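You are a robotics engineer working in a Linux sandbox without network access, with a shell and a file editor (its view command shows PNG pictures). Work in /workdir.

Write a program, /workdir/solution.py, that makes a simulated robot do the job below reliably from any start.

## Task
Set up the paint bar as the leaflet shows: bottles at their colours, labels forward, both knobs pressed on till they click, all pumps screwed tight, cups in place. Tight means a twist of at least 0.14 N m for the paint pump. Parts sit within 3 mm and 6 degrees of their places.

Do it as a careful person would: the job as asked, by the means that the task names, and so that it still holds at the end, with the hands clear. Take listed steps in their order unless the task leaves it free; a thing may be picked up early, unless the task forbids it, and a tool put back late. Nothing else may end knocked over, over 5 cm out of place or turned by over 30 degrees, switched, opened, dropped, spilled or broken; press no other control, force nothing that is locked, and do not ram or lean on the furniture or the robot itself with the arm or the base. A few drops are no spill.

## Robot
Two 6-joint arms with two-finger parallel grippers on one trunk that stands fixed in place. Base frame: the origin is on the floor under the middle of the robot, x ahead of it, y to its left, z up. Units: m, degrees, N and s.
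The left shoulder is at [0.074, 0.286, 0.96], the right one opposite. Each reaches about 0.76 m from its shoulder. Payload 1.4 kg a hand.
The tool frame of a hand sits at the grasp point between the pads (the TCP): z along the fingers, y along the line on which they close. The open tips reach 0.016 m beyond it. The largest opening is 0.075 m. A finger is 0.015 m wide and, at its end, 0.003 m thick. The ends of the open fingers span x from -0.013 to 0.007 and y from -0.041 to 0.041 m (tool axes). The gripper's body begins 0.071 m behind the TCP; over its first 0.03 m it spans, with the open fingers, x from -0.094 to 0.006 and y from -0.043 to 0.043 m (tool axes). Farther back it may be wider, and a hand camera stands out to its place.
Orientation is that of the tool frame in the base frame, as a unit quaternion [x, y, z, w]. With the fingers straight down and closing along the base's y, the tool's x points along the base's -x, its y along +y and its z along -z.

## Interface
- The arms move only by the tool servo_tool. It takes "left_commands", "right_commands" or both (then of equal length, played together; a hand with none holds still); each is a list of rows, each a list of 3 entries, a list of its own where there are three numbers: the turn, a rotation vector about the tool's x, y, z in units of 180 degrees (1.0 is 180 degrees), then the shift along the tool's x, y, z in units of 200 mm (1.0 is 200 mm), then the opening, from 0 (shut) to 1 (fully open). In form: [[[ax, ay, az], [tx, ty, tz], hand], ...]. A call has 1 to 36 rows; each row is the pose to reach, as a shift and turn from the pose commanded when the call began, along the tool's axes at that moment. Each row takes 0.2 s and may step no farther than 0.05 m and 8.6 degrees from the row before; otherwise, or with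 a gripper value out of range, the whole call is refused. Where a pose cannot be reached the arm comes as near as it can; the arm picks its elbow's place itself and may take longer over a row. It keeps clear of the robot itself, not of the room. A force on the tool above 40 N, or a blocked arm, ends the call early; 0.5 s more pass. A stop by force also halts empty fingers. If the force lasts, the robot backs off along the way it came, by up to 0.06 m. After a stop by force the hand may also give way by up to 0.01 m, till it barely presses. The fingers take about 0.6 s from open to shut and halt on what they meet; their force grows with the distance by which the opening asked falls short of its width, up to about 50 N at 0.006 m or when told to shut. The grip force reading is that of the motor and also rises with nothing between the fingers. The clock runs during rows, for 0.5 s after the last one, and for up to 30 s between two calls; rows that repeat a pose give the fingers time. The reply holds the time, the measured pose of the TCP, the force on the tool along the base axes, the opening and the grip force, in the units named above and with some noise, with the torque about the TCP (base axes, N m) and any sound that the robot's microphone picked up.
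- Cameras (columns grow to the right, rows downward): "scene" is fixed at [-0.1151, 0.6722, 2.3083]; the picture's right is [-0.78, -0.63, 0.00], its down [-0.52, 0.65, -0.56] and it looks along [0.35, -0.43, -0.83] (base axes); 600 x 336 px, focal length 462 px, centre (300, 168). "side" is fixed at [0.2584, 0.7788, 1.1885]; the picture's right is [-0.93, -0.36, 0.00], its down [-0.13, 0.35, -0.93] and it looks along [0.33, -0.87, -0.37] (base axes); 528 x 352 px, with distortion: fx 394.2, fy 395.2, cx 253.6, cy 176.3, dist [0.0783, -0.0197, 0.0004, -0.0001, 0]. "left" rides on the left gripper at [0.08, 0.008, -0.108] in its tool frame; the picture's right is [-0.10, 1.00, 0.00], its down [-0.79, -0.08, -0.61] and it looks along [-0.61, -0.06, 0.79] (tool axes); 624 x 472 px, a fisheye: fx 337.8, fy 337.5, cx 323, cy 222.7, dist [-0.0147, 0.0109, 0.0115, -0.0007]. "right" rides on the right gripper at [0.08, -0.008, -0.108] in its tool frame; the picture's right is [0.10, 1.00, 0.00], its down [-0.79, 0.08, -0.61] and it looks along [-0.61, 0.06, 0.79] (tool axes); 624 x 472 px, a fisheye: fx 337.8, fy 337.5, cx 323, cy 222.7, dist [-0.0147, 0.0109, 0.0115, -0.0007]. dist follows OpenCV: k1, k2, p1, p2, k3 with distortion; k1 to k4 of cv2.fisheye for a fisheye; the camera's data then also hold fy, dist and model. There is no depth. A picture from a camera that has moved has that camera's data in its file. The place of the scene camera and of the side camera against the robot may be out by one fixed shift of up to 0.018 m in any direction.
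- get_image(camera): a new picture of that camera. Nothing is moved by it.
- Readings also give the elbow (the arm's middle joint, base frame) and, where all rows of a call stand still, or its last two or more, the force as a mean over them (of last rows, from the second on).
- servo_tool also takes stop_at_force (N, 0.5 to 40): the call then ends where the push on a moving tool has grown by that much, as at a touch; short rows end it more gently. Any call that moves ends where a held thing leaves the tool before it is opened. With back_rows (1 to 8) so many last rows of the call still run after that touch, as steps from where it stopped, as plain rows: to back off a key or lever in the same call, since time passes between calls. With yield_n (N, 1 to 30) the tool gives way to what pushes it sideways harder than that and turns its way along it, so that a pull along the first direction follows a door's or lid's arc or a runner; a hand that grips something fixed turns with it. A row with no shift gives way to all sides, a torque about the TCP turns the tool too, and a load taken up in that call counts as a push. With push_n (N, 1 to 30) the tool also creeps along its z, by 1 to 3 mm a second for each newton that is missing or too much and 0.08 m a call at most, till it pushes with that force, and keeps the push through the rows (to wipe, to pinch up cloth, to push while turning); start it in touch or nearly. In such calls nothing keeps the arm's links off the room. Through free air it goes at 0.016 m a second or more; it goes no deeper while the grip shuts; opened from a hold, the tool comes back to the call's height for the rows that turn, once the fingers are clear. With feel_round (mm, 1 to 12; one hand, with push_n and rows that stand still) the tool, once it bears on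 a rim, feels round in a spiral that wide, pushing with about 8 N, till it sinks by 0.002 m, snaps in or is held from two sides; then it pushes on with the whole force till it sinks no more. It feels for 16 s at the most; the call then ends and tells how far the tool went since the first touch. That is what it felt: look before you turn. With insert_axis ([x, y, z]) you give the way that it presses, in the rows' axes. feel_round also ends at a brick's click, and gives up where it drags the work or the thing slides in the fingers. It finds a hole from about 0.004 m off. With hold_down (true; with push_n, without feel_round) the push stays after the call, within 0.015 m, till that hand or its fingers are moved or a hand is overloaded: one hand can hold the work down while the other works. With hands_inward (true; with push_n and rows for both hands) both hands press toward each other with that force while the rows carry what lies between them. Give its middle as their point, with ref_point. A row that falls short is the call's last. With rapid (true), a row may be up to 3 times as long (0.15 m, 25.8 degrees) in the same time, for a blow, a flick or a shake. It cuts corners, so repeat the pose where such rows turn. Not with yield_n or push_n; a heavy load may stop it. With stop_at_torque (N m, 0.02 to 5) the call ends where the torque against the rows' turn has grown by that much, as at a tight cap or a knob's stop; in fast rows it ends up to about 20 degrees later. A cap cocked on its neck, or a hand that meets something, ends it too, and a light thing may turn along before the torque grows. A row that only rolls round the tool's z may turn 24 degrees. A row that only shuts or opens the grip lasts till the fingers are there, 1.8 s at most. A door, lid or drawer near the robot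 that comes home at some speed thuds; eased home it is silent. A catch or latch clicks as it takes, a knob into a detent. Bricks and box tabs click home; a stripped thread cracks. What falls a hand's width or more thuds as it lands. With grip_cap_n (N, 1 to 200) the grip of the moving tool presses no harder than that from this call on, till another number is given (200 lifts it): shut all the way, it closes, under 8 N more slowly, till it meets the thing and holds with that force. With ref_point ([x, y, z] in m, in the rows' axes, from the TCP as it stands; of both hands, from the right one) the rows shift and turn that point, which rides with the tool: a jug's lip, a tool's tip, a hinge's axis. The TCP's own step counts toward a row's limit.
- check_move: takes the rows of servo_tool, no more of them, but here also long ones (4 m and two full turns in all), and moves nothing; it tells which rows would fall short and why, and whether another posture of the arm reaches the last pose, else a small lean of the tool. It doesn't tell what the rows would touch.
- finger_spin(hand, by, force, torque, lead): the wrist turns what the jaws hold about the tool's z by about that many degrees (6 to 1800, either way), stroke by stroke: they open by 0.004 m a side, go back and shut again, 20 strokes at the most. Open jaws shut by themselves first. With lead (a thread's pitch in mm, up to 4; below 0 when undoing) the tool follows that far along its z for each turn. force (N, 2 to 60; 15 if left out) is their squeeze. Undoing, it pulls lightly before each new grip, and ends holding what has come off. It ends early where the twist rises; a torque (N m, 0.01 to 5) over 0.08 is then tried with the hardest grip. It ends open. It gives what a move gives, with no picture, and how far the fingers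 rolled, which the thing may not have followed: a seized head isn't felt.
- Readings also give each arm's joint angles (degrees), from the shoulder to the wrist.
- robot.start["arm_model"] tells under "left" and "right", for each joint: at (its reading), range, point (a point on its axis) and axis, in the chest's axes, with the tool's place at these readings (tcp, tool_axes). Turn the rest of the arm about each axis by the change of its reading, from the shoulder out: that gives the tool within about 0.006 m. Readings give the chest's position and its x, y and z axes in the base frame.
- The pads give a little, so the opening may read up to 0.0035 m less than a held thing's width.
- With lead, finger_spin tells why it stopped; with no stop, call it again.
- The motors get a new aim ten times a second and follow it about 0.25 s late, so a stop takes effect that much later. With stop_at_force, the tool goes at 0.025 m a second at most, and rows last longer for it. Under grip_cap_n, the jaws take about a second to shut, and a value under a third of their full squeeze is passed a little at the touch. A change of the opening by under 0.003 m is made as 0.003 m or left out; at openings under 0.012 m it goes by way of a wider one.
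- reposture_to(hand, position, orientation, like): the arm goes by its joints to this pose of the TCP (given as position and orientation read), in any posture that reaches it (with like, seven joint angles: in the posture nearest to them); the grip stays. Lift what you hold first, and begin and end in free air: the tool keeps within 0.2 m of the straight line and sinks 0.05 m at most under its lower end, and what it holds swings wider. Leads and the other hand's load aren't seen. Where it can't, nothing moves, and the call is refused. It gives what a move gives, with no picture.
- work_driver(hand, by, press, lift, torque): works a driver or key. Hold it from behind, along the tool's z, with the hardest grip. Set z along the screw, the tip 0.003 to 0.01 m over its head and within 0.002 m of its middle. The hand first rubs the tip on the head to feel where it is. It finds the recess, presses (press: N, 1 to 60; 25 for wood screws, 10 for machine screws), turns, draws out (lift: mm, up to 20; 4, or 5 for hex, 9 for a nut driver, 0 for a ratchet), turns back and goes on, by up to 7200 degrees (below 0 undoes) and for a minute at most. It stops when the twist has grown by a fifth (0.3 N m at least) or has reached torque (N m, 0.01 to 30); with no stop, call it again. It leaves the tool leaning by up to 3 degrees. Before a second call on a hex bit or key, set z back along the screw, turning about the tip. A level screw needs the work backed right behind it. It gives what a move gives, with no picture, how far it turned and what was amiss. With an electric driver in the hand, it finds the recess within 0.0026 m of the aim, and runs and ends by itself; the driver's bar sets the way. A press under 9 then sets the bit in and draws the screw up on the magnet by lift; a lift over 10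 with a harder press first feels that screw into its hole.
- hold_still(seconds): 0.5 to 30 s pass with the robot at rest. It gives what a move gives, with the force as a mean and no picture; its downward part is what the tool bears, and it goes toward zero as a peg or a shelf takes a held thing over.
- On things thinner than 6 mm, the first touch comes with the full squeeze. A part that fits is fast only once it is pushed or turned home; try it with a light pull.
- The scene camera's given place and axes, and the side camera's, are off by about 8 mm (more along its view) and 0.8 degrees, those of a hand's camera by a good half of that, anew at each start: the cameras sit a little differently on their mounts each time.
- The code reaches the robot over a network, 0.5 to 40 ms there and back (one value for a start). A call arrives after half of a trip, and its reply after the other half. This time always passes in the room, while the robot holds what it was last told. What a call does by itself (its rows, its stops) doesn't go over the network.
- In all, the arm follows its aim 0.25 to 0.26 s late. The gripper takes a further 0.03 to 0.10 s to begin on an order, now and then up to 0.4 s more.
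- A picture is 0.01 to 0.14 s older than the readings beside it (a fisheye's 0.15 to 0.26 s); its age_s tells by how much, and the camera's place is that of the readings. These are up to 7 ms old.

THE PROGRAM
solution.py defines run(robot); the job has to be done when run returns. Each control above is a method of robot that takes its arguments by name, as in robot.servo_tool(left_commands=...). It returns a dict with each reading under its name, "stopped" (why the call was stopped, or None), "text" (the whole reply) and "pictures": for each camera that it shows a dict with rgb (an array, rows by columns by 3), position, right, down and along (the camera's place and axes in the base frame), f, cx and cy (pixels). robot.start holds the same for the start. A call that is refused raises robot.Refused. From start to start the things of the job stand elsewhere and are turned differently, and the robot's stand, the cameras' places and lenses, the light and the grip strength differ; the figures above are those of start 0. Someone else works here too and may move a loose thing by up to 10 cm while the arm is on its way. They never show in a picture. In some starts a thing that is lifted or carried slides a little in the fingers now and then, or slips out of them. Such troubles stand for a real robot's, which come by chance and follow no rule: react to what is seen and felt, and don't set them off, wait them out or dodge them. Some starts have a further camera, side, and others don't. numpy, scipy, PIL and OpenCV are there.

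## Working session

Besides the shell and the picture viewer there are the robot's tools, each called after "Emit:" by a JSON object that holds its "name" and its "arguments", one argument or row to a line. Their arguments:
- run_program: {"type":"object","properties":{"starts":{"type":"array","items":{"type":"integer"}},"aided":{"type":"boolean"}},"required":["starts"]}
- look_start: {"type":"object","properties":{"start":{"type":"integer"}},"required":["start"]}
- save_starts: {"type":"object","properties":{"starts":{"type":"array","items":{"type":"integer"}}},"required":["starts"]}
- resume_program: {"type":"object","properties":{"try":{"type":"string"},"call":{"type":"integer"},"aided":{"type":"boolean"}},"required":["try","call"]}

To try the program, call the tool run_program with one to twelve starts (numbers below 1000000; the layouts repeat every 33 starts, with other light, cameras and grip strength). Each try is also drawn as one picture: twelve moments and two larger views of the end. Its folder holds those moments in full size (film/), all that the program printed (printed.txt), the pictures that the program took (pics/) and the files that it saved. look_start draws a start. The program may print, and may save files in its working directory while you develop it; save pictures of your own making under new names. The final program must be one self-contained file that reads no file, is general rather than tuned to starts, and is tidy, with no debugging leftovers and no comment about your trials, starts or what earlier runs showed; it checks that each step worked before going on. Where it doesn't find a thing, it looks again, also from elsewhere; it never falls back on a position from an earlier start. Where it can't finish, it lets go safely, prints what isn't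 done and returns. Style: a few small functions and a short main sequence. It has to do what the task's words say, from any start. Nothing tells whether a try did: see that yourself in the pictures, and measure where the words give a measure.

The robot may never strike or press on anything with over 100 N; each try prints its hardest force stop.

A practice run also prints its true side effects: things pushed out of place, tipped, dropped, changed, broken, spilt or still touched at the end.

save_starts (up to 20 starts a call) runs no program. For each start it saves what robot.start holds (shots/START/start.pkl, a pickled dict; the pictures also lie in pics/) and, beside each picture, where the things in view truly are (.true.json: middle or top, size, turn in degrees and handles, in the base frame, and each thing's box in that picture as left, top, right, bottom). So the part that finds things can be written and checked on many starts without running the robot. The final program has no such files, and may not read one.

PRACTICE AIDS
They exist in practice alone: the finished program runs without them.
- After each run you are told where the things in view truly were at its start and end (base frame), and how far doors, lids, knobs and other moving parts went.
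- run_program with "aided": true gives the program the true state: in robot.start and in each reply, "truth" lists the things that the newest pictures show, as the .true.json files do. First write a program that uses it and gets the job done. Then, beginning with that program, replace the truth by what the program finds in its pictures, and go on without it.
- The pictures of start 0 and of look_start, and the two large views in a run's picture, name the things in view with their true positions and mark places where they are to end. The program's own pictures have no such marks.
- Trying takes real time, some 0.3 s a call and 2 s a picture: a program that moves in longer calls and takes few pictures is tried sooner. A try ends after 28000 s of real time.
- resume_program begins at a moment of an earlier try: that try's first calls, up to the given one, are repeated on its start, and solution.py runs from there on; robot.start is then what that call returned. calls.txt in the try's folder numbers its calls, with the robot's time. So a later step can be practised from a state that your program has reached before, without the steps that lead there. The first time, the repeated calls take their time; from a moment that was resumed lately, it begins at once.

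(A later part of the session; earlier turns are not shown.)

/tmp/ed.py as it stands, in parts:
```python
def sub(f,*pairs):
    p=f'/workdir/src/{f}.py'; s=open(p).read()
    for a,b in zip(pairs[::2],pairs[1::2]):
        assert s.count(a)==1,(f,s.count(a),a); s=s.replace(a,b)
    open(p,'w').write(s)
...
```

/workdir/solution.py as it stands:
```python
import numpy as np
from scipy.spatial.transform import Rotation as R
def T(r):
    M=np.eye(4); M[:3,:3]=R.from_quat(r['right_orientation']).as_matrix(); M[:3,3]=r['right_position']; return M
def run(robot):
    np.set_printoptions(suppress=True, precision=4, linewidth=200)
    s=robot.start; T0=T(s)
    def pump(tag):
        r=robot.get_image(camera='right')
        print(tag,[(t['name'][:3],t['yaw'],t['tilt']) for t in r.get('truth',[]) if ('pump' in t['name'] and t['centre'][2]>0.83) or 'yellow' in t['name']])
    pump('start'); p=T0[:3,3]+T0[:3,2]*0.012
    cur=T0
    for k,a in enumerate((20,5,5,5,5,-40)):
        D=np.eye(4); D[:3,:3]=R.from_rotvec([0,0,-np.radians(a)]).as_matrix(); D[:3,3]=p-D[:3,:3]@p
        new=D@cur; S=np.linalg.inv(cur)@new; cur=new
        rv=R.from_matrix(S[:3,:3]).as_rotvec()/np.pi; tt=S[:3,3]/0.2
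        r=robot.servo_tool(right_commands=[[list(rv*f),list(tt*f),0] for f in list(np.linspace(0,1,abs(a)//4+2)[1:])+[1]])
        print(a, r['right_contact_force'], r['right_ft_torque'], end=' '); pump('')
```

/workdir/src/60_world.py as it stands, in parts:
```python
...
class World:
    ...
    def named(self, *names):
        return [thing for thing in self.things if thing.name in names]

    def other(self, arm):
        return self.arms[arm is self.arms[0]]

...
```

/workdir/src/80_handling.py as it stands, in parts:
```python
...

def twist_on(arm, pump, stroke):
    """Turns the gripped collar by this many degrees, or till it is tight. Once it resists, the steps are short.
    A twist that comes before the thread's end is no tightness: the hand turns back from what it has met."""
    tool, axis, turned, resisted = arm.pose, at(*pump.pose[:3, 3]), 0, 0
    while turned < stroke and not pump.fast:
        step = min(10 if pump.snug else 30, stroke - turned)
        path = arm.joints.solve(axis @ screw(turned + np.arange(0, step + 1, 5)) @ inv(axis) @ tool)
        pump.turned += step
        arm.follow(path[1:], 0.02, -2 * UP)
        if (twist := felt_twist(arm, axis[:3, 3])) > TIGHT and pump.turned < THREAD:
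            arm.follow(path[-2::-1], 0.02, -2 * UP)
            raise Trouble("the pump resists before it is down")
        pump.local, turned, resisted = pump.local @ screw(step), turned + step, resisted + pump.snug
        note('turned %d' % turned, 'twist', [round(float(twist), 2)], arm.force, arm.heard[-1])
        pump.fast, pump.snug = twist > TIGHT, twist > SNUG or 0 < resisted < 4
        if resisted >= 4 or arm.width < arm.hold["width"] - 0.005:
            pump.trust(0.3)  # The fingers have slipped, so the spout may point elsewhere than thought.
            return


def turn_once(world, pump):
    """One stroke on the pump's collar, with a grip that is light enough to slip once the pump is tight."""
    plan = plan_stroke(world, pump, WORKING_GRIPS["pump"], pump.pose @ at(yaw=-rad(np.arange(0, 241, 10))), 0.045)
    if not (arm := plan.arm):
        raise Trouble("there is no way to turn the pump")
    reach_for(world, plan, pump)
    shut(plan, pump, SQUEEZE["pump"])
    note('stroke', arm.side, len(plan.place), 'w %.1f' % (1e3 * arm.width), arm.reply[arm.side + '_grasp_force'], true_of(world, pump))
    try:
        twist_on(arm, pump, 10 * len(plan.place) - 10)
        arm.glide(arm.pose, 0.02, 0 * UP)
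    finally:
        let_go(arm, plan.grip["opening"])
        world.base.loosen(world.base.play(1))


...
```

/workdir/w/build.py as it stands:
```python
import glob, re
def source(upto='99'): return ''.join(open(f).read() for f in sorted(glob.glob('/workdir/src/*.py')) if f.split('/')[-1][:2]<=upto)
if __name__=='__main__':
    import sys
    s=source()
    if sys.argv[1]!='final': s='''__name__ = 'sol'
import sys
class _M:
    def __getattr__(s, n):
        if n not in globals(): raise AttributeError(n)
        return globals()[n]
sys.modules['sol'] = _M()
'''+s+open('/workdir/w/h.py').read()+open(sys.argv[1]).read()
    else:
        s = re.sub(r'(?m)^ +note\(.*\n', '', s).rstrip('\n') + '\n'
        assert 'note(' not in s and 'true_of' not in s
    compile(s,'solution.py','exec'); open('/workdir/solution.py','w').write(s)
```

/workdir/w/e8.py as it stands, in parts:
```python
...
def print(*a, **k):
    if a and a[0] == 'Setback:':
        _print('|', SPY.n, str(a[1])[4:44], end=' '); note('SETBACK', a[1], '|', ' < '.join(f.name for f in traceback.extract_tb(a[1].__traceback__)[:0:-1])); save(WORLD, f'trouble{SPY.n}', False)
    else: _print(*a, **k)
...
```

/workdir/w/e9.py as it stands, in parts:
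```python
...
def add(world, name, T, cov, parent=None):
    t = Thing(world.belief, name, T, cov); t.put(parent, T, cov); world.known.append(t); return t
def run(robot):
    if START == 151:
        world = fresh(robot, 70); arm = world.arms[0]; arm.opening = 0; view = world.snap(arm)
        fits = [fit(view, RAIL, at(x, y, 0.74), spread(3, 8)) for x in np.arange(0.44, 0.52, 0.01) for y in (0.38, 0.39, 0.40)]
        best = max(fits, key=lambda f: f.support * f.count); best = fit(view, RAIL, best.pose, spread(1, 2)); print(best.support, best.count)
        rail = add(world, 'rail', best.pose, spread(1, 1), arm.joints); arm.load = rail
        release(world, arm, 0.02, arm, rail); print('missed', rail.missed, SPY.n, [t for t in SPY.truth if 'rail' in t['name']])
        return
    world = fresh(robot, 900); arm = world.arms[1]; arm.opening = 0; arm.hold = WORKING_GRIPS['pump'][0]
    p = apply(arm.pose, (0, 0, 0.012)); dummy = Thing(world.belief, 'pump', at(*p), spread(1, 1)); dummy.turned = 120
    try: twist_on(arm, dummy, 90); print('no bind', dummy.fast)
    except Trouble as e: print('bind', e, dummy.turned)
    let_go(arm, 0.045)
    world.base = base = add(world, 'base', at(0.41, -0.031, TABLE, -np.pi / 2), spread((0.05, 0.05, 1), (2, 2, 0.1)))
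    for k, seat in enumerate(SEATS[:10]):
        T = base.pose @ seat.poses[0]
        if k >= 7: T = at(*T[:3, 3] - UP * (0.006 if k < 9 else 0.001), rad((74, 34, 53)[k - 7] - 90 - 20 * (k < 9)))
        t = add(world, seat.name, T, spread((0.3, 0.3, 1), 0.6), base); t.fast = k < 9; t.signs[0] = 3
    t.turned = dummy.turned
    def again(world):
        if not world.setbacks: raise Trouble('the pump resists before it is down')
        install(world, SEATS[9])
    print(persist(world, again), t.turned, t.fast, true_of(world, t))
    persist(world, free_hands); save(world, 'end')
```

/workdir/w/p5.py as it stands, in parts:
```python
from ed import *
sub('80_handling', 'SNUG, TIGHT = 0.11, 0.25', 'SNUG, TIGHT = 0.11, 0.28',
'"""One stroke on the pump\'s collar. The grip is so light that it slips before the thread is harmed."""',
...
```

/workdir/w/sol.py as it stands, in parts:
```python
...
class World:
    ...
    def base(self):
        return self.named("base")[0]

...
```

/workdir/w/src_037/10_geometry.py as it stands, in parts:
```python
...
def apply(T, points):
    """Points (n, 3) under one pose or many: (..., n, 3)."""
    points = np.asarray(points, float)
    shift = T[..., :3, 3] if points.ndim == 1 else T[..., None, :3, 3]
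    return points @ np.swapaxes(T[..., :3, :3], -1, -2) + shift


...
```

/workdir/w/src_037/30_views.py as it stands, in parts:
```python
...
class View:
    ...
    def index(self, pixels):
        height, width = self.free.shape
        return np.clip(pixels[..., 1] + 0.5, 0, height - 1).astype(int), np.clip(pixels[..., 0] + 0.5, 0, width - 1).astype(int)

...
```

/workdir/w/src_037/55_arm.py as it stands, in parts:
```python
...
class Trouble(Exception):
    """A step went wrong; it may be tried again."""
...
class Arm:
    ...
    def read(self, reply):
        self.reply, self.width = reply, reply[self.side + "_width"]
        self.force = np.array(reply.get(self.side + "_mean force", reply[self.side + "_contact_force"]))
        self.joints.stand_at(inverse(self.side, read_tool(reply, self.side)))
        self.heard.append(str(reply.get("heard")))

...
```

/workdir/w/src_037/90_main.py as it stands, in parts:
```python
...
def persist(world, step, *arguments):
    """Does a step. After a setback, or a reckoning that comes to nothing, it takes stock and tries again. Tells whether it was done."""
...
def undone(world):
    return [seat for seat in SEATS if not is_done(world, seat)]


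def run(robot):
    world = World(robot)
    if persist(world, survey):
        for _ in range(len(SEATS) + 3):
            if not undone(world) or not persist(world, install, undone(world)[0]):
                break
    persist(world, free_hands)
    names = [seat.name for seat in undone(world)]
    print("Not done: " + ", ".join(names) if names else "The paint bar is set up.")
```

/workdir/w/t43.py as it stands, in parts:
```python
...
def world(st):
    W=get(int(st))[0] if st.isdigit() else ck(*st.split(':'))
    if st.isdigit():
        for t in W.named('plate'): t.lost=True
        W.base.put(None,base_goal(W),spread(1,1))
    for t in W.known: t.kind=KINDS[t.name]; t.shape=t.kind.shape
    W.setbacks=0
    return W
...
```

Emit:
{"name": "resume_program", "arguments": {
  "try": "037_start150",
  "call": 900,
  "aided": true
}}

```text
start 150: the program ran to its end; ended at 1273 s after 13 calls; force stops 0; side effects: pb pump2 is still touched; picture: runs/042_start150/film.png
truly, at the start (base frame, m): paint bar base middle [0.444, -0.053, 0.816], turned -160.0 degrees; white paint bottle middle [0.576, 0.295, 0.814], turned 176.0 degrees; portion cup middle [0.42, 0.35, 0.762], turned 80.0 degrees; yellow paint bottle middle [0.485, 0.275, 0.814], turned -94.0 degrees; portion cup middle [0.41, 0.283, 0.762], turned -90.0 degrees; red paint bottle middle [0.575, 0.363, 0.814], turned -87.0 degrees; portion cup middle [0.34, 0.363, 0.762], turned -90.0 degrees; blue paint bottle middle [0.485, 0.363, 0.814], turned -96.0 degrees; portion cup middle [0.312, 0.262, 0.762], turned 22.0 degrees; neck plate middle [0.459, -0.247, 0.758], turned 3.0 degrees; cup rail middle [0.46, 0.187, 0.754], turned 0.0 degrees; paint pump middle [0.32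, -0.389, 0.751], turned -77.0 degrees; paint pump middle [0.434, -0.411, 0.823], turned 3.0 degrees; paint pump middle [0.52, -0.443, 0.761], turned -152.0 degrees; paint pump middle [0.577, -0.33, 0.762], turned -142.0 degrees; post knob middle [0.311, -0.332, 0.755], turned -19.0 degrees
truly, at the end (base frame, m): paint bar base middle [0.41, -0.031, 0.816], turned -90.0 degrees; white paint bottle middle [0.44, 0.068, 0.816], turned -91.0 degrees; portion cup middle [0.42, 0.35, 0.762], turned 80.0 degrees; yellow paint bottle middle [0.441, 0.002, 0.816], turned -88.0 degrees; portion cup middle [0.41, 0.283, 0.762], turned -90.0 degrees; red paint bottle middle [0.442, -0.063, 0.816], turned -88.0 degrees; portion cup middle [0.34, 0.363, 0.762], turned -90.0 degrees; blue paint bottle middle [0.442, -0.13, 0.816], turned -91.0 degrees; portion cup middle [0.312, 0.262, 0.762], turned 22.0 degrees; neck plate middle [0.442, -0.03, 0.861], turned 90.0 degrees; cup rail middle [0.46, 0.187, 0.754], turned 0.0 degrees; paint pump middle [0.443, -0.003, 0.843], turned 23.0 degrees; paint pump middle [0.445, 0.067, 0.842], turned 74.0 degrees; paint pump middle [0.446, -0.066, 0.848], turned 52.0 degrees; paint pump middle [0.577, -0.33, 0.762], turned -142.0 degrees; post knob middle [0.442, -0.174, 0.881], turned -124.0 degrees
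start [('yel', -91.0, 0), ('pai', 4.0, 0), ('pai', 74.0, 0), ('pai', 53.0, 0)]
20 [-1.3, -1.7, 3.2] [0.11, 0.02, 0.01]  [('yel', -90.0, 0), ('pai', 6.0, 1), ('pai', 74.0, 0), ('pai', 33.0, 0)]
5 [-2.5, -2.4, 2.4] [0.31, -0.35, 0.14]  [('yel', -89.0, 2), ('pai', 6.0, 2), ('pai', 74.0, 0), ('pai', 28.0, 1)]
5 [-2.7, -2.5, 1.8] [0.32, -0.39, 0.31]  [('yel', -88.0, 2), ('pai', 9.0, 2), ('pai', 74.0, 0), ('pai', 23.0, 1)]
5 [-1.4, -1.5, 0.8] [0.37, -0.33, 0.31]  [('yel', -88.0, 2), ('pai', 15.0, 2), ('pai', 74.0, 1), ('pai', 19.0, 1)]
5 [-2.1, -1.8, 0.2] [0.34, -0.33, 0.3]  [('yel', -88.0, 2), ('pai', 22.0, 2), ('pai', 74.0, 0), ('pai', 14.0, 2)]
-40 [-0.9, 0.8, 4.6] [0.01, -0.04, -0.05]  [('yel', -88.0, 0), ('pai', 23.0, 0), ('pai', 74.0, 0), ('pai', 52.0, 1)]
```

```bash
cd /workdir/w; cat > _e.py <<'E'
from ed import *
sub('80_handling', 'def twist_on(arm, pump, stroke):', 'def twist_on(world, arm, pump, stroke):',
'''    A twist that comes before the thread's end is no tightness: the hand turns back from what it has met."""
''', '''    A twist before the thread's end is not tightness: the hand may have met the next pump's spout, and loosened that pump."""
''',
'''            raise Trouble("the pump resists before it is down")
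''', '''            for other in world.named("pump"):
                other.fast = other.fast and norm(other.middle - pump.middle) > 0.1
            raise Trouble("the pump resists before it is down")
''',
'twist_on(arm, pump, 10 * len(plan.place) - 10)', 'twist_on(world, arm, pump, 10 * len(plan.place) - 10)')
sub('90_main', 'len(SEATS) + 3', 'len(SEATS) + 6')
E
python _e.py; rm _e.py
python - <<'E'
s=open('e9.py').read()
a=s.index("    p = apply(arm.pose, (0, 0, 0.012))"); b=s.index("    world.base = base = add(")
first=s[a:b].replace('twist_on(arm','twist_on(world, arm')
s=s[:a]+s[b:]
s=s.replace("t.fast = k < 9; t.signs[0] = 3\n","t.fast = t.snug = k < 9; t.turned = 730; t.signs[0] = 3\n"+first+"    print([p.fast for p in world.named('pump')])\n")
s=s.replace("    persist(world, free_hands)","    print([seat.name for seat in undone(world)][:3]); print(persist(world, install, undone(world)[0]), [(p.fast, p.turned) for p in world.named('pump')])\n    persist(world, free_hands)")
open('e9.py','w').write(s)
E
tail -22 e9.py; python build.py e9.py; grep -n "def twist_on" -A26 ../src/80_handling.py
```

```text
        best = max(fits, key=lambda f: f.support * f.count); best = fit(view, RAIL, best.pose, spread(1, 2)); print(best.support, best.count)
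        rail = add(world, 'rail', best.pose, spread(1, 1), arm.joints); arm.load = rail
        release(world, arm, 0.02, arm, rail); print('missed', rail.missed, SPY.n, [t for t in SPY.truth if 'rail' in t['name']])
        return
    world = fresh(robot, 900); arm = world.arms[1]; arm.opening = 0; arm.hold = WORKING_GRIPS['pump'][0]
    world.base = base = add(world, 'base', at(0.41, -0.031, TABLE, -np.pi / 2), spread((0.05, 0.05, 1), (2, 2, 0.1)))
    for k, seat in enumerate(SEATS[:10]):
        T = base.pose @ seat.poses[0]
        if k >= 7: T = at(*T[:3, 3] - UP * (0.006 if k < 9 else 0.001), rad((74, 34, 53)[k - 7] - 90 - 20 * (k < 9)))
        t = add(world, seat.name, T, spread((0.3, 0.3, 1), 0.6), base); t.fast = t.snug = k < 9; t.turned = 730; t.signs[0] = 3
    p = apply(arm.pose, (0, 0, 0.012)); dummy = Thing(world.belief, 'pump', at(*p), spread(1, 1)); dummy.turned = 120
    try: twist_on(world, arm, dummy, 90); print('no bind', dummy.fast)
    except Trouble as e: print('bind', e, dummy.turned)
    let_go(arm, 0.045)
    print([p.fast for p in world.named('pump')])
    t.turned = dummy.turned
    def again(world):
        if not world.setbacks: raise Trouble('the pump resists before it is down')
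        install(world, SEATS[9])
    print(persist(world, again), t.turned, t.fast, true_of(world, t))
    print([seat.name for seat in undone(world)][:3]); print(persist(world, install, undone(world)[0]), [(p.fast, p.turned) for p in world.named('pump')])
    persist(world, free_hands); save(world, 'end')
407:def twist_on(world, arm, pump, stroke):
408-    """Turns the gripped collar by this many degrees, or till it is tight. Once it resists, the steps are short.
409-    A twist before the thread's end is not tightness: the hand may have met the next pump's spout, and loosened that pump."""
410-    tool, axis, turned, resisted = arm.pose, at(*pump.pose[:3, 3]), 0, 0
411-    while turned < stroke and not pump.fast:
412-        step = min(10 if pump.snug else 30, stroke - turned)
413-        path = arm.joints.solve(axis @ screw(turned + np.arange(0, step + 1, 5)) @ inv(axis) @ tool)
414-        pump.turned += step
415-        arm.follow(path[1:], 0.02, -2 * UP)
416-        if (twist := felt_twist(arm, axis[:3, 3])) > TIGHT and pump.turned < THREAD:
417-            arm.follow(path[-2::-1], 0.02, -2 * UP)
418-            for other in world.named("pump"):
419-                other.fast = other.fast and norm(other.middle - pump.middle) > 0.1
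420-            raise Trouble("the pump resists before it is down")
421-        pump.local, turned, resisted = pump.local @ screw(step), turned + step, resisted + pump.snug
422-        note('turned %d' % turned, 'twist', [round(float(twist), 2)], arm.force, arm.heard[-1])
423-        pump.fast, pump.snug = twist > TIGHT, twist > SNUG or 0 < resisted < 4
424-        if resisted >= 4 or arm.width < arm.hold["width"] - 0.005:
425-            pump.trust(0.3)  # The fingers have slipped, so the spout may point elsewhere than thought.
426-            return
427-
428-
429-def turn_once(world, pump):
430-    """One stroke on the pump's collar, with a grip that is light enough to slip once the pump is tight."""
431-    plan = plan_stroke(world, pump, WORKING_GRIPS["pump"], pump.pose @ at(yaw=-rad(np.arange(0, 241, 10))), 0.045)
432-    if not (arm := plan.arm):
433-        raise Trouble("there is no way to turn the pump")
```

Emit:
{"name": "resume_program", "arguments": {
  "try": "037_start150",
  "call": 900,
  "aided": true
}}

```text
start 150: the program ran to its end; ended at 1583 s after 217 calls; force stops 0; side effects: none; picture: runs/043_start150/film.png
truly, at the start (base frame, m): paint bar base middle [0.444, -0.053, 0.816], turned -160.0 degrees; white paint bottle middle [0.576, 0.295, 0.814], turned 176.0 degrees; portion cup middle [0.42, 0.35, 0.762], turned 80.0 degrees; yellow paint bottle middle [0.485, 0.275, 0.814], turned -94.0 degrees; portion cup middle [0.41, 0.283, 0.762], turned -90.0 degrees; red paint bottle middle [0.575, 0.363, 0.814], turned -87.0 degrees; portion cup middle [0.34, 0.363, 0.762], turned -90.0 degrees; blue paint bottle middle [0.485, 0.363, 0.814], turned -96.0 degrees; portion cup middle [0.312, 0.262, 0.762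], turned 22.0 degrees; neck plate middle [0.459, -0.247, 0.758], turned 3.0 degrees; cup rail middle [0.46, 0.187, 0.754], turned 0.0 degrees; paint pump middle [0.32, -0.389, 0.751], turned -77.0 degrees; paint pump middle [0.434, -0.411, 0.823], turned 3.0 degrees; paint pump middle [0.52, -0.443, 0.761], turned -152.0 degrees; paint pump middle [0.577, -0.33, 0.762], turned -142.0 degrees; post knob middle [0.311, -0.332, 0.755], turned -19.0 degrees
truly, at the end (base frame, m): paint bar base middle [0.41, -0.031, 0.816], turned -90.0 degrees; white paint bottle middle [0.44, 0.068, 0.816], turned -91.0 degrees; portion cup middle [0.42, 0.35, 0.762], turned 80.0 degrees; yellow paint bottle middle [0.441, 0.002, 0.816], turned -91.0 degrees; portion cup middle [0.41, 0.283, 0.762], turned -90.0 degrees; red paint bottle middle [0.441, -0.064, 0.816], turned -91.0 degrees; portion cup middle [0.34, 0.363, 0.762], turned -90.0 degrees; blue paint bottle middle [0.442, -0.13, 0.816], turned -91.0 degrees; portion cup middle [0.312, 0.262, 0.762], turned 22.0 degrees; neck plate middle [0.442, -0.031, 0.861], turned 90.0 degrees; cup rail middle [0.46, 0.187, 0.754], turned 0.0 degrees; paint pump middle [0.441, -0.003, 0.842], turned 5.0 degrees; paint pump middle [0.445, 0.067, 0.842], turned 74.0 degrees; paint pump middle [0.442, -0.059, 0.842], turned 171.0 degrees; paint pump middle [0.577, -0.33, 0.762], turned -142.0 degrees; post knob middle [0.442, -0.174, 0.881], turned -124.0 degrees
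bind the pump resists before it is down 150
[np.True_, np.False_, False]
| 908 pump resists before it is down True 770 True pump true [ 28.  32. 102.] yaw -99 tilt 0 z [0.771, 0.914] | mine [ 28.8  34.4 102.3] yaw 143.0 tilt 0.2
['pump', 'pump', 'rail']
True [(np.True_, 730), (np.True_, 740), (np.True_, 770), (False, 0)]
en1117
```

```bash
cd /workdir; grep -n "^#  \(turned\|stroke\)" runs/043_start150/log.txt | tail -6 | cut -c1-170; python w/build.py final; cp -r src w/src_044; cp solution.py w/solution_044.py; python -m pyflakes solution.py 2>/dev/null; grep -c "" solution.py; grep -n "note(\|true_of\|open(\|pickle" solution.py; awk 'length>150' solution.py | wc -l; df -h . | tail -1
```

```text
226:#  stroke right 18 w 32.0 26.3 pump true [ 28.  29. 103.] yaw -67 tilt 0 z [0.771, 0.914] | mine [ 27.8  29.7 102.7] yaw -167.0 tilt 0.2
230:#  turned 30 twist [0.24] [1.6 0.4 2.9] None
234:#  turned 40 twist [0.26] [ 0.3 -0.7  1.2] None
238:#  turned 50 twist [0.33] [ 1.6 -0.4  2.7] None
255:#  stroke right 16 w 31.4 26.3 pump true [-28.  31. 103.] yaw 100 tilt 0 z [0.771, 0.914] | mine [-27.5  32.3 102.7] yaw 14.0 tilt 0.1
259:#  turned 10 twist [0.49] [ 1.1 -0.3  1. ] None
2532
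2
/dev/vda        252G   48G   34G  59% /
```

Emit:
{"name": "run_program", "arguments": {
  "starts": [159,160,161,162,163,164,165,166,167,168]
}}

```text
start 159: the program ran to its end; ended at 2235 s after 1580 calls; force stops 0; side effects: none; picture: runs/044_start159/film.png
truly, at the start (base frame, m): paint bar base middle [0.539, 0.071, 0.816], turned -86.0 degrees; white paint bottle middle [0.615, 0.36, 0.814], turned 7.0 degrees; portion cup middle [0.435, 0.462, 0.762], turned -88.0 degrees; yellow paint bottle middle [0.513, 0.376, 0.814], turned -92.0 degrees; portion cup middle [0.437, 0.382, 0.762], turned -88.0 degrees; red paint bottle middle [0.704, 0.363, 0.808], turned 112.0 degrees; portion cup middle [0.365, 0.46, 0.762], turned -88.0 degrees; blue paint bottle middle [0.51, 0.464, 0.814], turned -94.0 degrees; portion cup middle [0.367, 0.38, 0.762], turned -88.0 degrees; neck plate middle [0.511, -0.148, 0.758], turned 0.0 degrees; cup rail middle [0.447, 0.283, 0.754], turned -177.0 degrees; paint pump middle [0.509, -0.409, 0.757], turned -113.0 degrees; paint pump middle [0.495, -0.363, 0.758], turned -93.0 degrees; paint pump middle [0.532, -0.273, 0.761], turned -78.0 degrees; paint pump middle [0.626, -0.253, 0.761], turned -132.0 degrees; post knob middle [0.454, -0.192, 0.755], turned 59.0 degrees
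truly, at the end (base frame, m): paint bar base middle [0.404, 0.07, 0.816], turned -89.0 degrees; white paint bottle middle [0.434, 0.17, 0.816], turned -91.0 degrees; portion cup middle [0.377, -0.029, 0.778], turned -169.0 degrees; yellow paint bottle middle [0.435, 0.104, 0.816], turned -91.0 degrees; portion cup middle [0.376, 0.037, 0.778], turned -135.0 degrees; red paint bottle middle [0.436, 0.038, 0.816], turned -91.0 degrees; portion cup middle [0.377, 0.103, 0.778], turned 164.0 degrees; blue paint bottle middle [0.436, -0.028, 0.816], turned -91.0 degrees; portion cup middle [0.376, 0.17, 0.778], turned -161.0 degrees; neck plate middle [0.436, 0.07, 0.861], turned 91.0 degrees; cup rail middle [0.377, 0.071, 0.766], turned 90.0 degrees; paint pump middle [0.437, 0.099, 0.842], turned 17.0 degrees; paint pump middle [0.44, 0.169, 0.842], turned 82.0 degrees; paint pump middle [0.432, 0.041, 0.842], turned -131.0 degrees; paint pump middle [0.431, -0.028, 0.842], turned -94.0 degrees; post knob middle [0.437, -0.072, 0.881], turned 154.0 degrees
The paint bar is set up.

start 160: the program ran to its end; ended at 2319 s after 1574 calls; force stops 0; side effects: none; picture: runs/044_start160/film.png
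truly, at the start (base frame, m): paint bar base middle [0.505, -0.083, 0.816], turned 178.0 degrees; white paint bottle middle [0.725, 0.327, 0.808], turned -176.0 degrees; portion cup middle [0.46, 0.363, 0.762], turned -90.0 degrees; yellow paint bottle middle [0.553, 0.262, 0.814], turned 96.0 degrees; portion cup middle [0.46, 0.283, 0.762], turned -90.0 degrees; red paint bottle middle [0.625, 0.363, 0.814], turned -87.0 degrees; portion cup middle [0.377, 0.338, 0.762], turned 73.0 degrees; blue paint bottle middle [0.534, 0.391, 0.814], turned -11.0 degrees; portion cup middle [0.39, 0.283, 0.762], turned -90.0 degrees; neck plate middle [0.511, -0.248, 0.758], turned 0.0 degrees; cup rail middle [0.468, 0.155, 0.754], turned 164.0 degrees; paint pump middle [0.407, -0.41, 0.823], turned 0.0 degrees; paint pump middle [0.479, -0.41, 0.823], turned 0.0 degrees; paint pump middle [0.587, -0.381, 0.761], turned 112.0 degrees; paint pump middle [0.711, -0.397, 0.755], turned 180.0 degrees; post knob middle [0.367, -0.33, 0.755], turned -177.0 degrees
truly, at the end (base frame, m): paint bar base middle [0.408, -0.028, 0.816], turned -90.0 degrees; white paint bottle middle [0.439, 0.071, 0.816], turned -91.0 degrees; portion cup middle [0.382, -0.127, 0.778], turned -126.0 degrees; yellow paint bottle middle [0.439, 0.005, 0.816], turned -91.0 degrees; portion cup middle [0.381, -0.062, 0.778], turned -120.0 degrees; red paint bottle middle [0.439, -0.061, 0.816], turned -91.0 degrees; portion cup middle [0.379, 0.005, 0.778], turned -16.0 degrees; blue paint bottle middle [0.44, -0.127, 0.816], turned -91.0 degrees; portion cup middle [0.379, 0.072, 0.778], turned -125.0 degrees; neck plate middle [0.44, -0.028, 0.861], turned 90.0 degrees; cup rail middle [0.381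, -0.028, 0.766], turned 90.0 degrees; paint pump middle [0.444, 0.073, 0.842], turned 109.0 degrees; paint pump middle [0.438, 0.0, 0.842], turned -17.0 degrees; paint pump middle [0.436, -0.058, 0.842], turned -132.0 degrees; paint pump middle [0.435, -0.126, 0.842], turned -102.0 degrees; post knob middle [0.438, 0.115, 0.881], turned -159.0 degrees
Setback: the cup is not where it was
The paint bar is set up.

start 161: the program ran to its end; ended at 2292 s after 1630 calls; force stops 0; side effects: none; picture: runs/044_start161/film.png
truly, at the start (base frame, m): paint bar base middle [0.519, -0.111, 0.816], turned 169.0 degrees; white paint bottle middle [0.72, 0.26, 0.808], turned -139.0 degrees; portion cup middle [0.448, 0.313, 0.762], turned -4.0 degrees; yellow paint bottle middle [0.532, 0.219, 0.814], turned -93.0 degrees; portion cup middle [0.457, 0.226, 0.762], turned -89.0 degrees; red paint bottle middle [0.621, 0.309, 0.814], turned -86.0 degrees; portion cup middle [0.363, 0.318, 0.762], turned -115.0 degrees; blue paint bottle middle [0.547, 0.335, 0.814], turned 122.0 degrees; portion cup middle [0.387, 0.225, 0.762], turned -89.0 degrees; neck plate middle [0.511, -0.298, 0.758], turned 0.0 degrees; cup rail middle [0.467, 0.134, 0.754], turned -2.0 degrees; paint pump middle [0.39, -0.492, 0.761], turned 100.0 degrees; paint pump middle [0.479, -0.46, 0.823], turned 0.0 degrees; paint pump middle [0.554, -0.424, 0.761], turned -45.0 degrees; paint pump middle [0.734, -0.447, 0.755], turned -22.0 degrees; post knob middle [0.425, -0.362, 0.755], turned 112.0 degrees
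truly, at the end (base frame, m): paint bar base middle [0.407, -0.084, 0.816], turned -90.0 degrees; white paint bottle middle [0.439, 0.015, 0.816], turned -92.0 degrees; portion cup middle [0.379, -0.181, 0.778], turned -36.0 degrees; yellow paint bottle middle [0.439, -0.051, 0.816], turned -92.0 degrees; portion cup middle [0.38, -0.115, 0.778], turned -52.0 degrees; red paint bottle middle [0.438, -0.117, 0.816], turned -92.0 degrees; portion cup middle [0.379, -0.049, 0.778], turned 178.0 degrees; blue paint bottle middle [0.438, -0.183, 0.816], turned -92.0 degrees; portion cup middle [0.379, 0.016, 0.778], turned -126.0 degrees; neck plate middle [0.439, -0.084, 0.861], turned 90.0 degrees; cup rail middle [0.38, -0.083, 0.766], turned -90.0 degrees; paint pump middle [0.44, -0.046, 0.842], turned 162.0 degrees; paint pump middle [0.442, 0.012, 0.842], turned 44.0 degrees; paint pump middle [0.441, -0.112, 0.842], turned 152.0 degrees; paint pump middle [0.433, -0.182, 0.842], turned -99.0 degrees; post knob middle [0.438, -0.227, 0.881], turned -144.0 degrees
Setback: the right arm finds no free way
Setback: the cup is not where it was
The paint bar is set up.

start 162: the program ran to its end; ended at 2777 s after 1999 calls; force stops 0; side effects: none; picture: runs/044_start162/film.png
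truly, at the start (base frame, m): paint bar base middle [0.576, 0.072, 0.816], turned -89.0 degrees; white paint bottle middle [0.719, 0.362, 0.808], turned -176.0 degrees; portion cup middle [0.46, 0.463, 0.762], turned -90.0 degrees; yellow paint bottle middle [0.535, 0.375, 0.814], turned -94.0 degrees; portion cup middle [0.46, 0.383, 0.762], turned -90.0 degrees; red paint bottle middle [0.723, 0.454, 0.808], turned 58.0 degrees; portion cup middle [0.398, 0.462, 0.762], turned 56.0 degrees; blue paint bottle middle [0.535, 0.463, 0.814], turned -96.0 degrees; portion cup middle [0.39, 0.383, 0.762], turned -90.0 degrees; neck plate middle [0.511, -0.148, 0.758], turned 0.0 degrees; cup rail middle [0.51, 0.287, 0.754], turned 0.0 degrees; paint pump middle [0.387, -0.257, 0.761], turned 85.0 degrees; paint pump middle [0.442, -0.362, 0.753], turned -77.0 degrees; paint pump middle [0.624, -0.343, 0.755], turned -12.0 degrees; paint pump middle [0.665, -0.259, 0.761], turned -126.0 degrees; post knob middle [0.405, -0.217, 0.761], turned -90.0 degrees
truly, at the end (base frame, m): paint bar base middle [0.402, 0.071, 0.816], turned -90.0 degrees; white paint bottle middle [0.433, 0.169, 0.816], turned -92.0 degrees; portion cup middle [0.374, 0.038, 0.778], turned -167.0 degrees; yellow paint bottle middle [0.433, 0.103, 0.816], turned -92.0 degrees; portion cup middle [0.373, -0.028, 0.778], turned -70.0 degrees; red paint bottle middle [0.432, 0.037, 0.816], turned -92.0 degrees; portion cup middle [0.374, 0.103, 0.778], turned -15.0 degrees; blue paint bottle middle [0.432, -0.029, 0.816], turned -92.0 degrees; portion cup middle [0.375, 0.169, 0.778], turned -160.0 degrees; neck plate middle [0.432, 0.07, 0.861], turned 90.0 degrees; cup rail middle [0.374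, 0.07, 0.766], turned -90.0 degrees; paint pump middle [0.428, 0.106, 0.842], turned -118.0 degrees; paint pump middle [0.439, 0.169, 0.842], turned 80.0 degrees; paint pump middle [0.436, -0.025, 0.842], turned 131.0 degrees; paint pump middle [0.436, 0.041, 0.842], turned 137.0 degrees; post knob middle [0.434, 0.213, 0.881], turned -7.0 degrees
Setback: the right arm was stopped in row 5 (right hand): the held thing left the tool; the commanded pose is now the measured one
Setback: the left arm has met something
Setback: the left arm has met something
Setback: the left arm has met something
The paint bar is set up.

start 163: the program ran to its end; ended at 2295 s after 1623 calls; force stops 0; side effects: none; picture: runs/044_start163/film.png
truly, at the start (base frame, m): paint bar base middle [0.544, -0.029, 0.816], turned -87.0 degrees; white paint bottle middle [0.709, 0.206, 0.808], turned -97.0 degrees; portion cup middle [0.44, 0.364, 0.762], turned -90.0 degrees; yellow paint bottle middle [0.515, 0.276, 0.814], turned -94.0 degrees; portion cup middle [0.438, 0.26, 0.762], turned 87.0 degrees; red paint bottle middle [0.719, 0.368, 0.808], turned 49.0 degrees; portion cup middle [0.368, 0.343, 0.762], turned 174.0 degrees; blue paint bottle middle [0.515, 0.364, 0.814], turned -96.0 degrees; portion cup middle [0.37, 0.284, 0.762], turned -90.0 degrees; neck plate middle [0.496, -0.258, 0.758], turned -3.0 degrees; cup rail middle [0.491, 0.188, 0.754], turned 0.0 degrees; paint pump middle [0.383, -0.414, 0.823], turned -3.0 degrees; paint pump middle [0.455, -0.418, 0.823], turned -3.0 degrees; paint pump middle [0.527, -0.422, 0.823], turned -3.0 degrees; paint pump middle [0.61, -0.356, 0.76], turned -177.0 degrees; post knob middle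 [0.431, -0.323, 0.755], turned 91.0 degrees
truly, at the end (base frame, m): paint bar base middle [0.405, -0.036, 0.816], turned -90.0 degrees; white paint bottle middle [0.437, 0.063, 0.816], turned -92.0 degrees; portion cup middle [0.379, 0.063, 0.778], turned -144.0 degrees; yellow paint bottle middle [0.437, -0.003, 0.816], turned -91.0 degrees; portion cup middle [0.378, -0.134, 0.778], turned 27.0 degrees; red paint bottle middle [0.436, -0.069, 0.816], turned -92.0 degrees; portion cup middle [0.378, -0.069, 0.778], turned 108.0 degrees; blue paint bottle middle [0.436, -0.135, 0.816], turned -92.0 degrees; portion cup middle [0.377, -0.002, 0.778], turned -143.0 degrees; neck plate middle [0.437, -0.036, 0.861], turned 90.0 degrees; cup rail middle [0.378, -0.035, 0.766], turned 90.0 degrees; paint pump middle [0.442, -0.003, 0.842], turned 88.0 degrees; paint pump middle [0.442, 0.063, 0.842], turned 89.0 degrees; paint pump middle [0.441, -0.072, 0.842], turned 56.0 degrees; paint pump middle [0.439, -0.13, 0.842], turned 149.0 degrees; post knob middle [0.436, -0.179, 0.881], turned -68.0 degrees
Setback: the fingers missed the pump
Setback: the fingers missed the pump
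Setback: the cup is not where it was
The paint bar is set up.

start 164: the program ran to its end; ended at 2146 s after 1488 calls; force stops 0; side effects: none; picture: runs/044_start164/film.png
truly, at the start (base frame, m): paint bar base middle [0.451, -0.086, 0.816], turned -162.0 degrees; white paint bottle middle [0.56, 0.219, 0.814], turned 37.0 degrees; portion cup middle [0.41, 0.313, 0.762], turned -90.0 degrees; yellow paint bottle middle [0.485, 0.225, 0.814], turned -94.0 degrees; portion cup middle [0.41, 0.233, 0.762], turned -90.0 degrees; red paint bottle middle [0.581, 0.32, 0.814], turned -91.0 degrees; portion cup middle [0.34, 0.313, 0.762], turned -90.0 degrees; blue paint bottle middle [0.485, 0.313, 0.814], turned -96.0 degrees; portion cup middle [0.34, 0.233, 0.762], turned -90.0 degrees; neck plate middle [0.461, -0.298, 0.758], turned 0.0 degrees; cup rail middle [0.46, 0.137, 0.754], turned 0.0 degrees; paint pump middle [0.319, -0.49, 0.754], turned 19.0 degrees; paint pump middle [0.499, -0.496, 0.761], turned -121.0 degrees; paint pump middle [0.512, -0.4, 0.761], turned 24.0 degrees; paint pump middle [0.649, -0.473, 0.758], turned 8.0 degrees; post knob middle [0.376, -0.374, 0.755], turned 94.0 degrees
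truly, at the end (base frame, m): paint bar base middle [0.408, -0.082, 0.816], turned -90.0 degrees; white paint bottle middle [0.438, 0.017, 0.816], turned -91.0 degrees; portion cup middle [0.38, -0.115, 0.778], turned 175.0 degrees; yellow paint bottle middle [0.439, -0.049, 0.816], turned -91.0 degrees; portion cup middle [0.382, -0.181, 0.778], turned -121.0 degrees; red paint bottle middle [0.439, -0.115, 0.816], turned -91.0 degrees; portion cup middle [0.38, -0.05, 0.778], turned -159.0 degrees; blue paint bottle middle [0.44, -0.181, 0.816], turned -91.0 degrees; portion cup middle [0.379, 0.016, 0.778], turned -150.0 degrees; neck plate middle [0.44, -0.082, 0.861], turned 90.0 degrees; cup rail middle [0.381, -0.083, 0.766], turned 90.0 degrees; paint pump middle [0.442, -0.045, 0.842], turned 141.0 degrees; paint pump middle [0.443, -0.111, 0.842], turned 129.0 degrees; paint pump middle [0.437, 0.022, 0.842], turned -165.0 degrees; paint pump middle [0.435, -0.18, 0.842], turned -100.0 degrees; post knob middle [0.438, 0.061, 0.881], turned -177.0 degrees
The paint bar is set up.

start 165: the program ran to its end; ended at 2081 s after 1482 calls; force stops 0; side effects: none; picture: runs/044_start165/film.png
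truly, at the start (base frame, m): paint bar base middle [0.553, -0.079, 0.816], turned -95.0 degrees; white paint bottle middle [0.726, 0.201, 0.808], turned -83.0 degrees; portion cup middle [0.46, 0.313, 0.762], turned -90.0 degrees; yellow paint bottle middle [0.535, 0.225, 0.814], turned -94.0 degrees; portion cup middle [0.457, 0.204, 0.762], turned 136.0 degrees; red paint bottle middle [0.717, 0.285, 0.808], turned -167.0 degrees; portion cup middle [0.39, 0.313, 0.762], turned -90.0 degrees; blue paint bottle middle [0.535, 0.313, 0.814], turned -96.0 degrees; portion cup middle [0.372, 0.199, 0.762], turned 154.0 degrees; neck plate middle [0.511, -0.309, 0.758], turned 2.0 degrees; cup rail middle [0.51, 0.137, 0.754], turned 0.0 degrees; paint pump middle [0.424, -0.411, 0.761], turned -14.0 degrees; paint pump middle [0.486, -0.473, 0.823], turned 2.0 degrees; paint pump middle [0.591, -0.43, 0.761], turned -67.0 degrees; paint pump middle [0.727, -0.374, 0.755], turned -25.0 degrees; post knob middle [0.463, -0.357, 0.755], turned 37.0 degrees
truly, at the end (base frame, m): paint bar base middle [0.407, -0.086, 0.816], turned -90.0 degrees; white paint bottle middle [0.439, 0.013, 0.816], turned -92.0 degrees; portion cup middle [0.379, -0.118, 0.778], turned -62.0 degrees; yellow paint bottle middle [0.438, -0.053, 0.816], turned -92.0 degrees; portion cup middle [0.379, -0.185, 0.778], turned 121.0 degrees; red paint bottle middle [0.438, -0.119, 0.816], turned -92.0 degrees; portion cup middle [0.379, -0.053, 0.778], turned -150.0 degrees; blue paint bottle middle [0.438, -0.185, 0.816], turned -92.0 degrees; portion cup middle [0.379, 0.013, 0.778], turned 105.0 degrees; neck plate middle [0.439, -0.087, 0.861], turned 90.0 degrees; cup rail middle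 [0.379, -0.086, 0.766], turned -90.0 degrees; paint pump middle [0.44, -0.049, 0.842], turned 155.0 degrees; paint pump middle [0.443, 0.009, 0.842], turned 51.0 degrees; paint pump middle [0.44, -0.115, 0.842], turned 152.0 degrees; paint pump middle [0.433, -0.184, 0.842], turned -107.0 degrees; post knob middle [0.439, 0.057, 0.881], turned -173.0 degrees
Setback: the cup does not sit in its seat
The paint bar is set up.

start 166: the program ran to its end; ended at 2176 s after 1554 calls; force stops 0; side effects: none; picture: runs/044_start166/film.png
truly, at the start (base frame, m): paint bar base middle [0.448, -0.038, 0.816], turned -90.0 degrees; white paint bottle middle [0.611, 0.246, 0.808], turned -17.0 degrees; portion cup middle [0.384, 0.355, 0.762], turned 158.0 degrees; yellow paint bottle middle [0.46, 0.269, 0.814], turned -89.0 degrees; portion cup middle [0.383, 0.255, 0.762], turned 4.0 degrees; red paint bottle middle [0.525, 0.363, 0.814], turned -87.0 degrees; portion cup middle [0.29, 0.363, 0.762], turned -90.0 degrees; blue paint bottle middle [0.45, 0.355, 0.814], turned -13.0 degrees; portion cup middle [0.29, 0.283, 0.762], turned -90.0 degrees; neck plate middle [0.411, -0.248, 0.758], turned 0.0 degrees; cup rail middle [0.303, 0.119, 0.753], turned 97.0 degrees; paint pump middle [0.285, -0.382, 0.758], turned -132.0 degrees; paint pump middle [0.369, -0.371, 0.761], turned -163.0 degrees; paint pump middle [0.488, -0.354, 0.761], turned 166.0 degrees; paint pump middle [0.641, -0.39, 0.749], turned -7.0 degrees; post knob middle [0.305, -0.317, 0.761], turned -90.0 degrees
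truly, at the end (base frame, m): paint bar base middle [0.404, -0.03, 0.816], turned -90.0 degrees; white paint bottle middle [0.436, 0.069, 0.816], turned -92.0 degrees; portion cup middle [0.376, -0.129, 0.778], turned 96.0 degrees; yellow paint bottle middle [0.435, 0.003, 0.816], turned -92.0 degrees; portion cup middle [0.377, -0.062, 0.778], turned -51.0 degrees; red paint bottle middle [0.435, -0.063, 0.816], turned -92.0 degrees; portion cup middle [0.376, 0.003, 0.778], turned 166.0 degrees; blue paint bottle middle [0.435, -0.129, 0.816], turned -92.0 degrees; portion cup middle [0.378, 0.07, 0.778], turned -168.0 degrees; neck plate middle [0.436, -0.03, 0.861], turned 90.0 degrees; cup rail middle [0.377, -0.03, 0.766], turned 90.0 degrees; paint pump middle [0.437, -0.058, 0.842], turned 153.0 degrees; paint pump middle [0.432, 0.007, 0.842], turned -136.0 degrees; paint pump middle [0.435, 0.074, 0.842], turned -178.0 degrees; paint pump middle [0.43, -0.127, 0.842], turned -110.0 degrees; post knob middle [0.436, 0.113, 0.881], turned 15.0 degrees
Setback: the red does not sit in its seat
Setback: the left arm was stopped in row 19 (left hand): the held thing left the tool; the commanded pose is now the measured one
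The paint bar is set up.

start 167: the program ran to its end; ended at 2136 s after 1501 calls; force stops 0; side effects: none; picture: runs/044_start167/film.png
truly, at the start (base frame, m): paint bar base middle [0.453, -0.077, 0.816], turned -90.0 degrees; white paint bottle middle [0.618, 0.222, 0.808], turned 54.0 degrees; portion cup middle [0.36, 0.313, 0.762], turned -90.0 degrees; yellow paint bottle middle [0.434, 0.201, 0.814], turned 4.0 degrees; portion cup middle [0.372, 0.199, 0.762], turned -8.0 degrees; red paint bottle middle [0.525, 0.313, 0.814], turned -87.0 degrees; portion cup middle [0.29, 0.313, 0.762], turned -90.0 degrees; blue paint bottle middle [0.435, 0.313, 0.814], turned -96.0 degrees; portion cup middle [0.266, 0.232, 0.762], turned -149.0 degrees; neck plate middle [0.421, -0.294, 0.758], turned -1.0 degrees; cup rail middle [0.41, 0.137, 0.754], turned 0.0 degrees; paint pump middle [0.283, -0.49, 0.761], turned 94.0 degrees; paint pump middle [0.43, -0.493, 0.755], turned -13.0 degrees; paint pump middle [0.475, -0.4, 0.761], turned 5.0 degrees; paint pump middle [0.572, -0.417, 0.762], turned -48.0 degrees; post knob middle [0.336, -0.383, 0.755], turned -118.0 degrees
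truly, at the end (base frame, m): paint bar base middle [0.388, -0.082, 0.816], turned -90.0 degrees; white paint bottle middle [0.42, 0.017, 0.816], turned -92.0 degrees; portion cup middle [0.36, -0.115, 0.778], turned -176.0 degrees; yellow paint bottle middle [0.42, -0.049, 0.816], turned -92.0 degrees; portion cup middle [0.359, -0.18, 0.778], turned -46.0 degrees; red paint bottle middle [0.419, -0.115, 0.816], turned -92.0 degrees; portion cup middle [0.362, -0.049, 0.778], turned 142.0 degrees; blue paint bottle middle [0.418, -0.181, 0.816], turned -92.0 degrees; portion cup middle [0.362, 0.017, 0.778], turned 131.0 degrees; neck plate middle [0.42, -0.083, 0.861], turned 90.0 degrees; cup rail middle [0.361, -0.082, 0.766], turned 90.0 degrees; paint pump middle [0.422, -0.044, 0.842], turned 158.0 degrees; paint pump middle [0.422, -0.11, 0.842], turned 149.0 degrees; paint pump middle [0.42, 0.022, 0.842], turned -178.0 degrees; paint pump middle [0.413, -0.181, 0.842], turned -96.0 degrees; post knob middle [0.418, -0.225, 0.881], turned 153.0 degrees
The paint bar is set up.

start 168: the program ran to its end; ended at 2791 s after 2034 calls; force stops 0; side effects: none; picture: runs/044_start168/film.png
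truly, at the start (base frame, m): paint bar base middle [0.556, -0.137, 0.816], turned -176.0 degrees; white paint bottle middle [0.67, 0.212, 0.814], turned 130.0 degrees; portion cup middle [0.497, 0.31, 0.762], turned -88.0 degrees; yellow paint bottle middle [0.576, 0.225, 0.814], turned -92.0 degrees; portion cup middle [0.485, 0.228, 0.762], turned 127.0 degrees; red paint bottle middle [0.773, 0.232, 0.808], turned -7.0 degrees; portion cup middle [0.42, 0.338, 0.762], turned 63.0 degrees; blue paint bottle middle [0.572, 0.295, 0.814], turned -113.0 degrees; portion cup middle [0.415, 0.207, 0.762], turned -39.0 degrees; neck plate middle [0.561, -0.298, 0.758], turned 0.0 degrees; cup rail middle [0.512, 0.068, 0.752], turned -14.0 degrees; paint pump middle [0.427, -0.427, 0.761], turned -178.0 degrees; paint pump middle [0.55, -0.529, 0.749], turned -79.0 degrees; paint pump middle [0.662, -0.486, 0.761], turned -178.0 degrees; paint pump middle [0.742, -0.423, 0.757], turned 4.0 degrees; post knob middle [0.477, -0.391, 0.755], turned -133.0 degrees
truly, at the end (base frame, m): paint bar base middle [0.451, -0.081, 0.816], turned -91.0 degrees; white paint bottle middle [0.483, 0.018, 0.816], turned -92.0 degrees; portion cup middle [0.423, -0.113, 0.778], turned -144.0 degrees; yellow paint bottle middle [0.482, -0.048, 0.816], turned -92.0 degrees; portion cup middle [0.422, -0.178, 0.778], turned 100.0 degrees; red paint bottle middle [0.481, -0.114, 0.816], turned -92.0 degrees; portion cup middle [0.425, 0.019, 0.778], turned 1.0 degrees; blue paint bottle middle [0.481, -0.18, 0.816], turned -92.0 degrees; portion cup middle [0.423, -0.047, 0.778], turned -61.0 degrees; neck plate middle [0.482, -0.081, 0.861], turned 89.0 degrees; cup rail middle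 [0.423, -0.08, 0.766], turned -91.0 degrees; paint pump middle [0.479, -0.044, 0.842], turned -139.0 degrees; paint pump middle [0.479, 0.021, 0.842], turned -129.0 degrees; paint pump middle [0.476, -0.178, 0.842], turned -115.0 degrees; paint pump middle [0.485, -0.11, 0.842], turned 144.0 degrees; post knob middle [0.484, 0.062, 0.881], turned 134.0 degrees
Setback: the right arm cannot reach
Setback: there is no room for the knob
Setback: there is no room for the knob
Setback: the right arm has met something
Setback: the fingers missed the pump
Setback: the left arm was stopped in row 5 (left hand): the held thing left the tool; the commanded pose is now the measured one
Setback: the cup is not where it was
The paint bar is set up.
```

```bash
cd /workdir/w; cmp ../solution.py solution_044.py && cmp ../solution.py ../runs/044_start168/solution.py && echo same; python - <<'E'
import numpy as np, cv2, glob
# start: base(x,y,yaw), bottles, cups, plate, rail, knob  (true end places, mm)
D={159:((404,70,-89),[(434,170,-91),(435,104,-91),(436,38,-91),(436,-28,-91)],[(377,-29),(376,37),(377,103),(376,170)],(436,70,91),(377,71,90),(437,-72)),
160:((408,-28,-90),[(439,71,-91),(439,5,-91),(439,-61,-91),(440,-127,-91)],[(382,-127),(381,-62),(379,5),(379,72)],(440,-28,90),(381,-28,90),(438,115)),
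161:((407,-84,-90),[(439,15,-92),(439,-51,-92),(438,-117,-92),(438,-183,-92)],[(379,-181),(380,-115),(379,-49),(379,16)],(439,-84,90),(380,-83,-90),(438,-227)),
162:((402,71,-90),[(433,169,-92),(433,103,-92),(432,37,-92),(432,-29,-92)],[(374,38),(373,-28),(374,103),(375,169)],(432,70,90),(374,70,-90),(434,213)),
163:((405,-36,-90),[(437,63,-92),(437,-3,-91),(436,-69,-92),(436,-135,-92)],[(379,63),(378,-134),(378,-69),(377,-2)],(437,-36,90),(378,-35,90),(436,-179)),
164:((408,-82,-90),[(438,17,-91),(439,-49,-91),(439,-115,-91),(440,-181,-91)],[(380,-115),(382,-181),(380,-50),(379,16)],(440,-82,90),(381,-83,90),(438,61)),
165:((407,-86,-90),[(439,13,-92),(438,-53,-92),(438,-119,-92),(438,-185,-92)],[(379,-118),(379,-185),(379,-53),(379,13)],(439,-87,90),(379,-86,-90),(439,57)),
166:((404,-30,-90),[(436,69,-92),(435,3,-92),(435,-63,-92),(435,-129,-92)],[(376,-129),(377,-62),(376,3),(378,70)],(436,-30,90),(377,-30,90),(436,113)),
167:((388,-82,-90),[(420,17,-92),(420,-49,-92),(419,-115,-92),(418,-181,-92)],[(360,-115),(359,-180),(362,-49),(362,17)],(420,-83,90),(361,-82,90),(418,-225)),
168:((451,-81,-91),[(483,18,-92),(482,-48,-92),(481,-114,-92),(481,-180,-92)],[(423,-113),(422,-178),(425,19),(423,-47)],(482,-81,89),(423,-80,-91),(484,62))}
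S=(-99,-33,33,99)
for s,(b,bo,cu,pl,ra,kn) in D.items():
    a=np.radians(b[2]); R=np.array([[np.cos(a),np.sin(a)],[-np.sin(a),np.cos(a)]]); L=lambda p:R@(np.array(p[:2])-b[:2])
    off=lambda p,c:min(np.linalg.norm(L(p)-q) for q in c)
    d=[off(p,[(x,31)]) for p,x in zip(bo,S)]+[off(p,[(x,-27.5) for x in S]) for p in cu]+[off(pl,[(0,31)]),off(ra,[(0,-27.5)]),off(kn,[(143,31),(-143,31)])]
    t=[abs(p[2]-b[2]) for p in bo]+[abs((p[2]-b[2]+90)%180-90) for p in (pl,ra)]
    print(s,'worst %.1f mm, %d deg'%(max(d),max(t)))
print(cv2.imread('../runs/044_start159/film.png').shape)
E
```

```text
same
159 worst 1.9 mm, 2 deg
160 worst 1.8 mm, 1 deg
161 worst 2.1 mm, 2 deg
162 worst 1.5 mm, 2 deg
163 worst 1.5 mm, 2 deg
164 worst 1.8 mm, 1 deg
165 worst 1.4 mm, 2 deg
166 worst 1.8 mm, 2 deg
167 worst 1.8 mm, 2 deg
168 worst 1.5 mm, 1 deg
(1000, 1280, 3)
```

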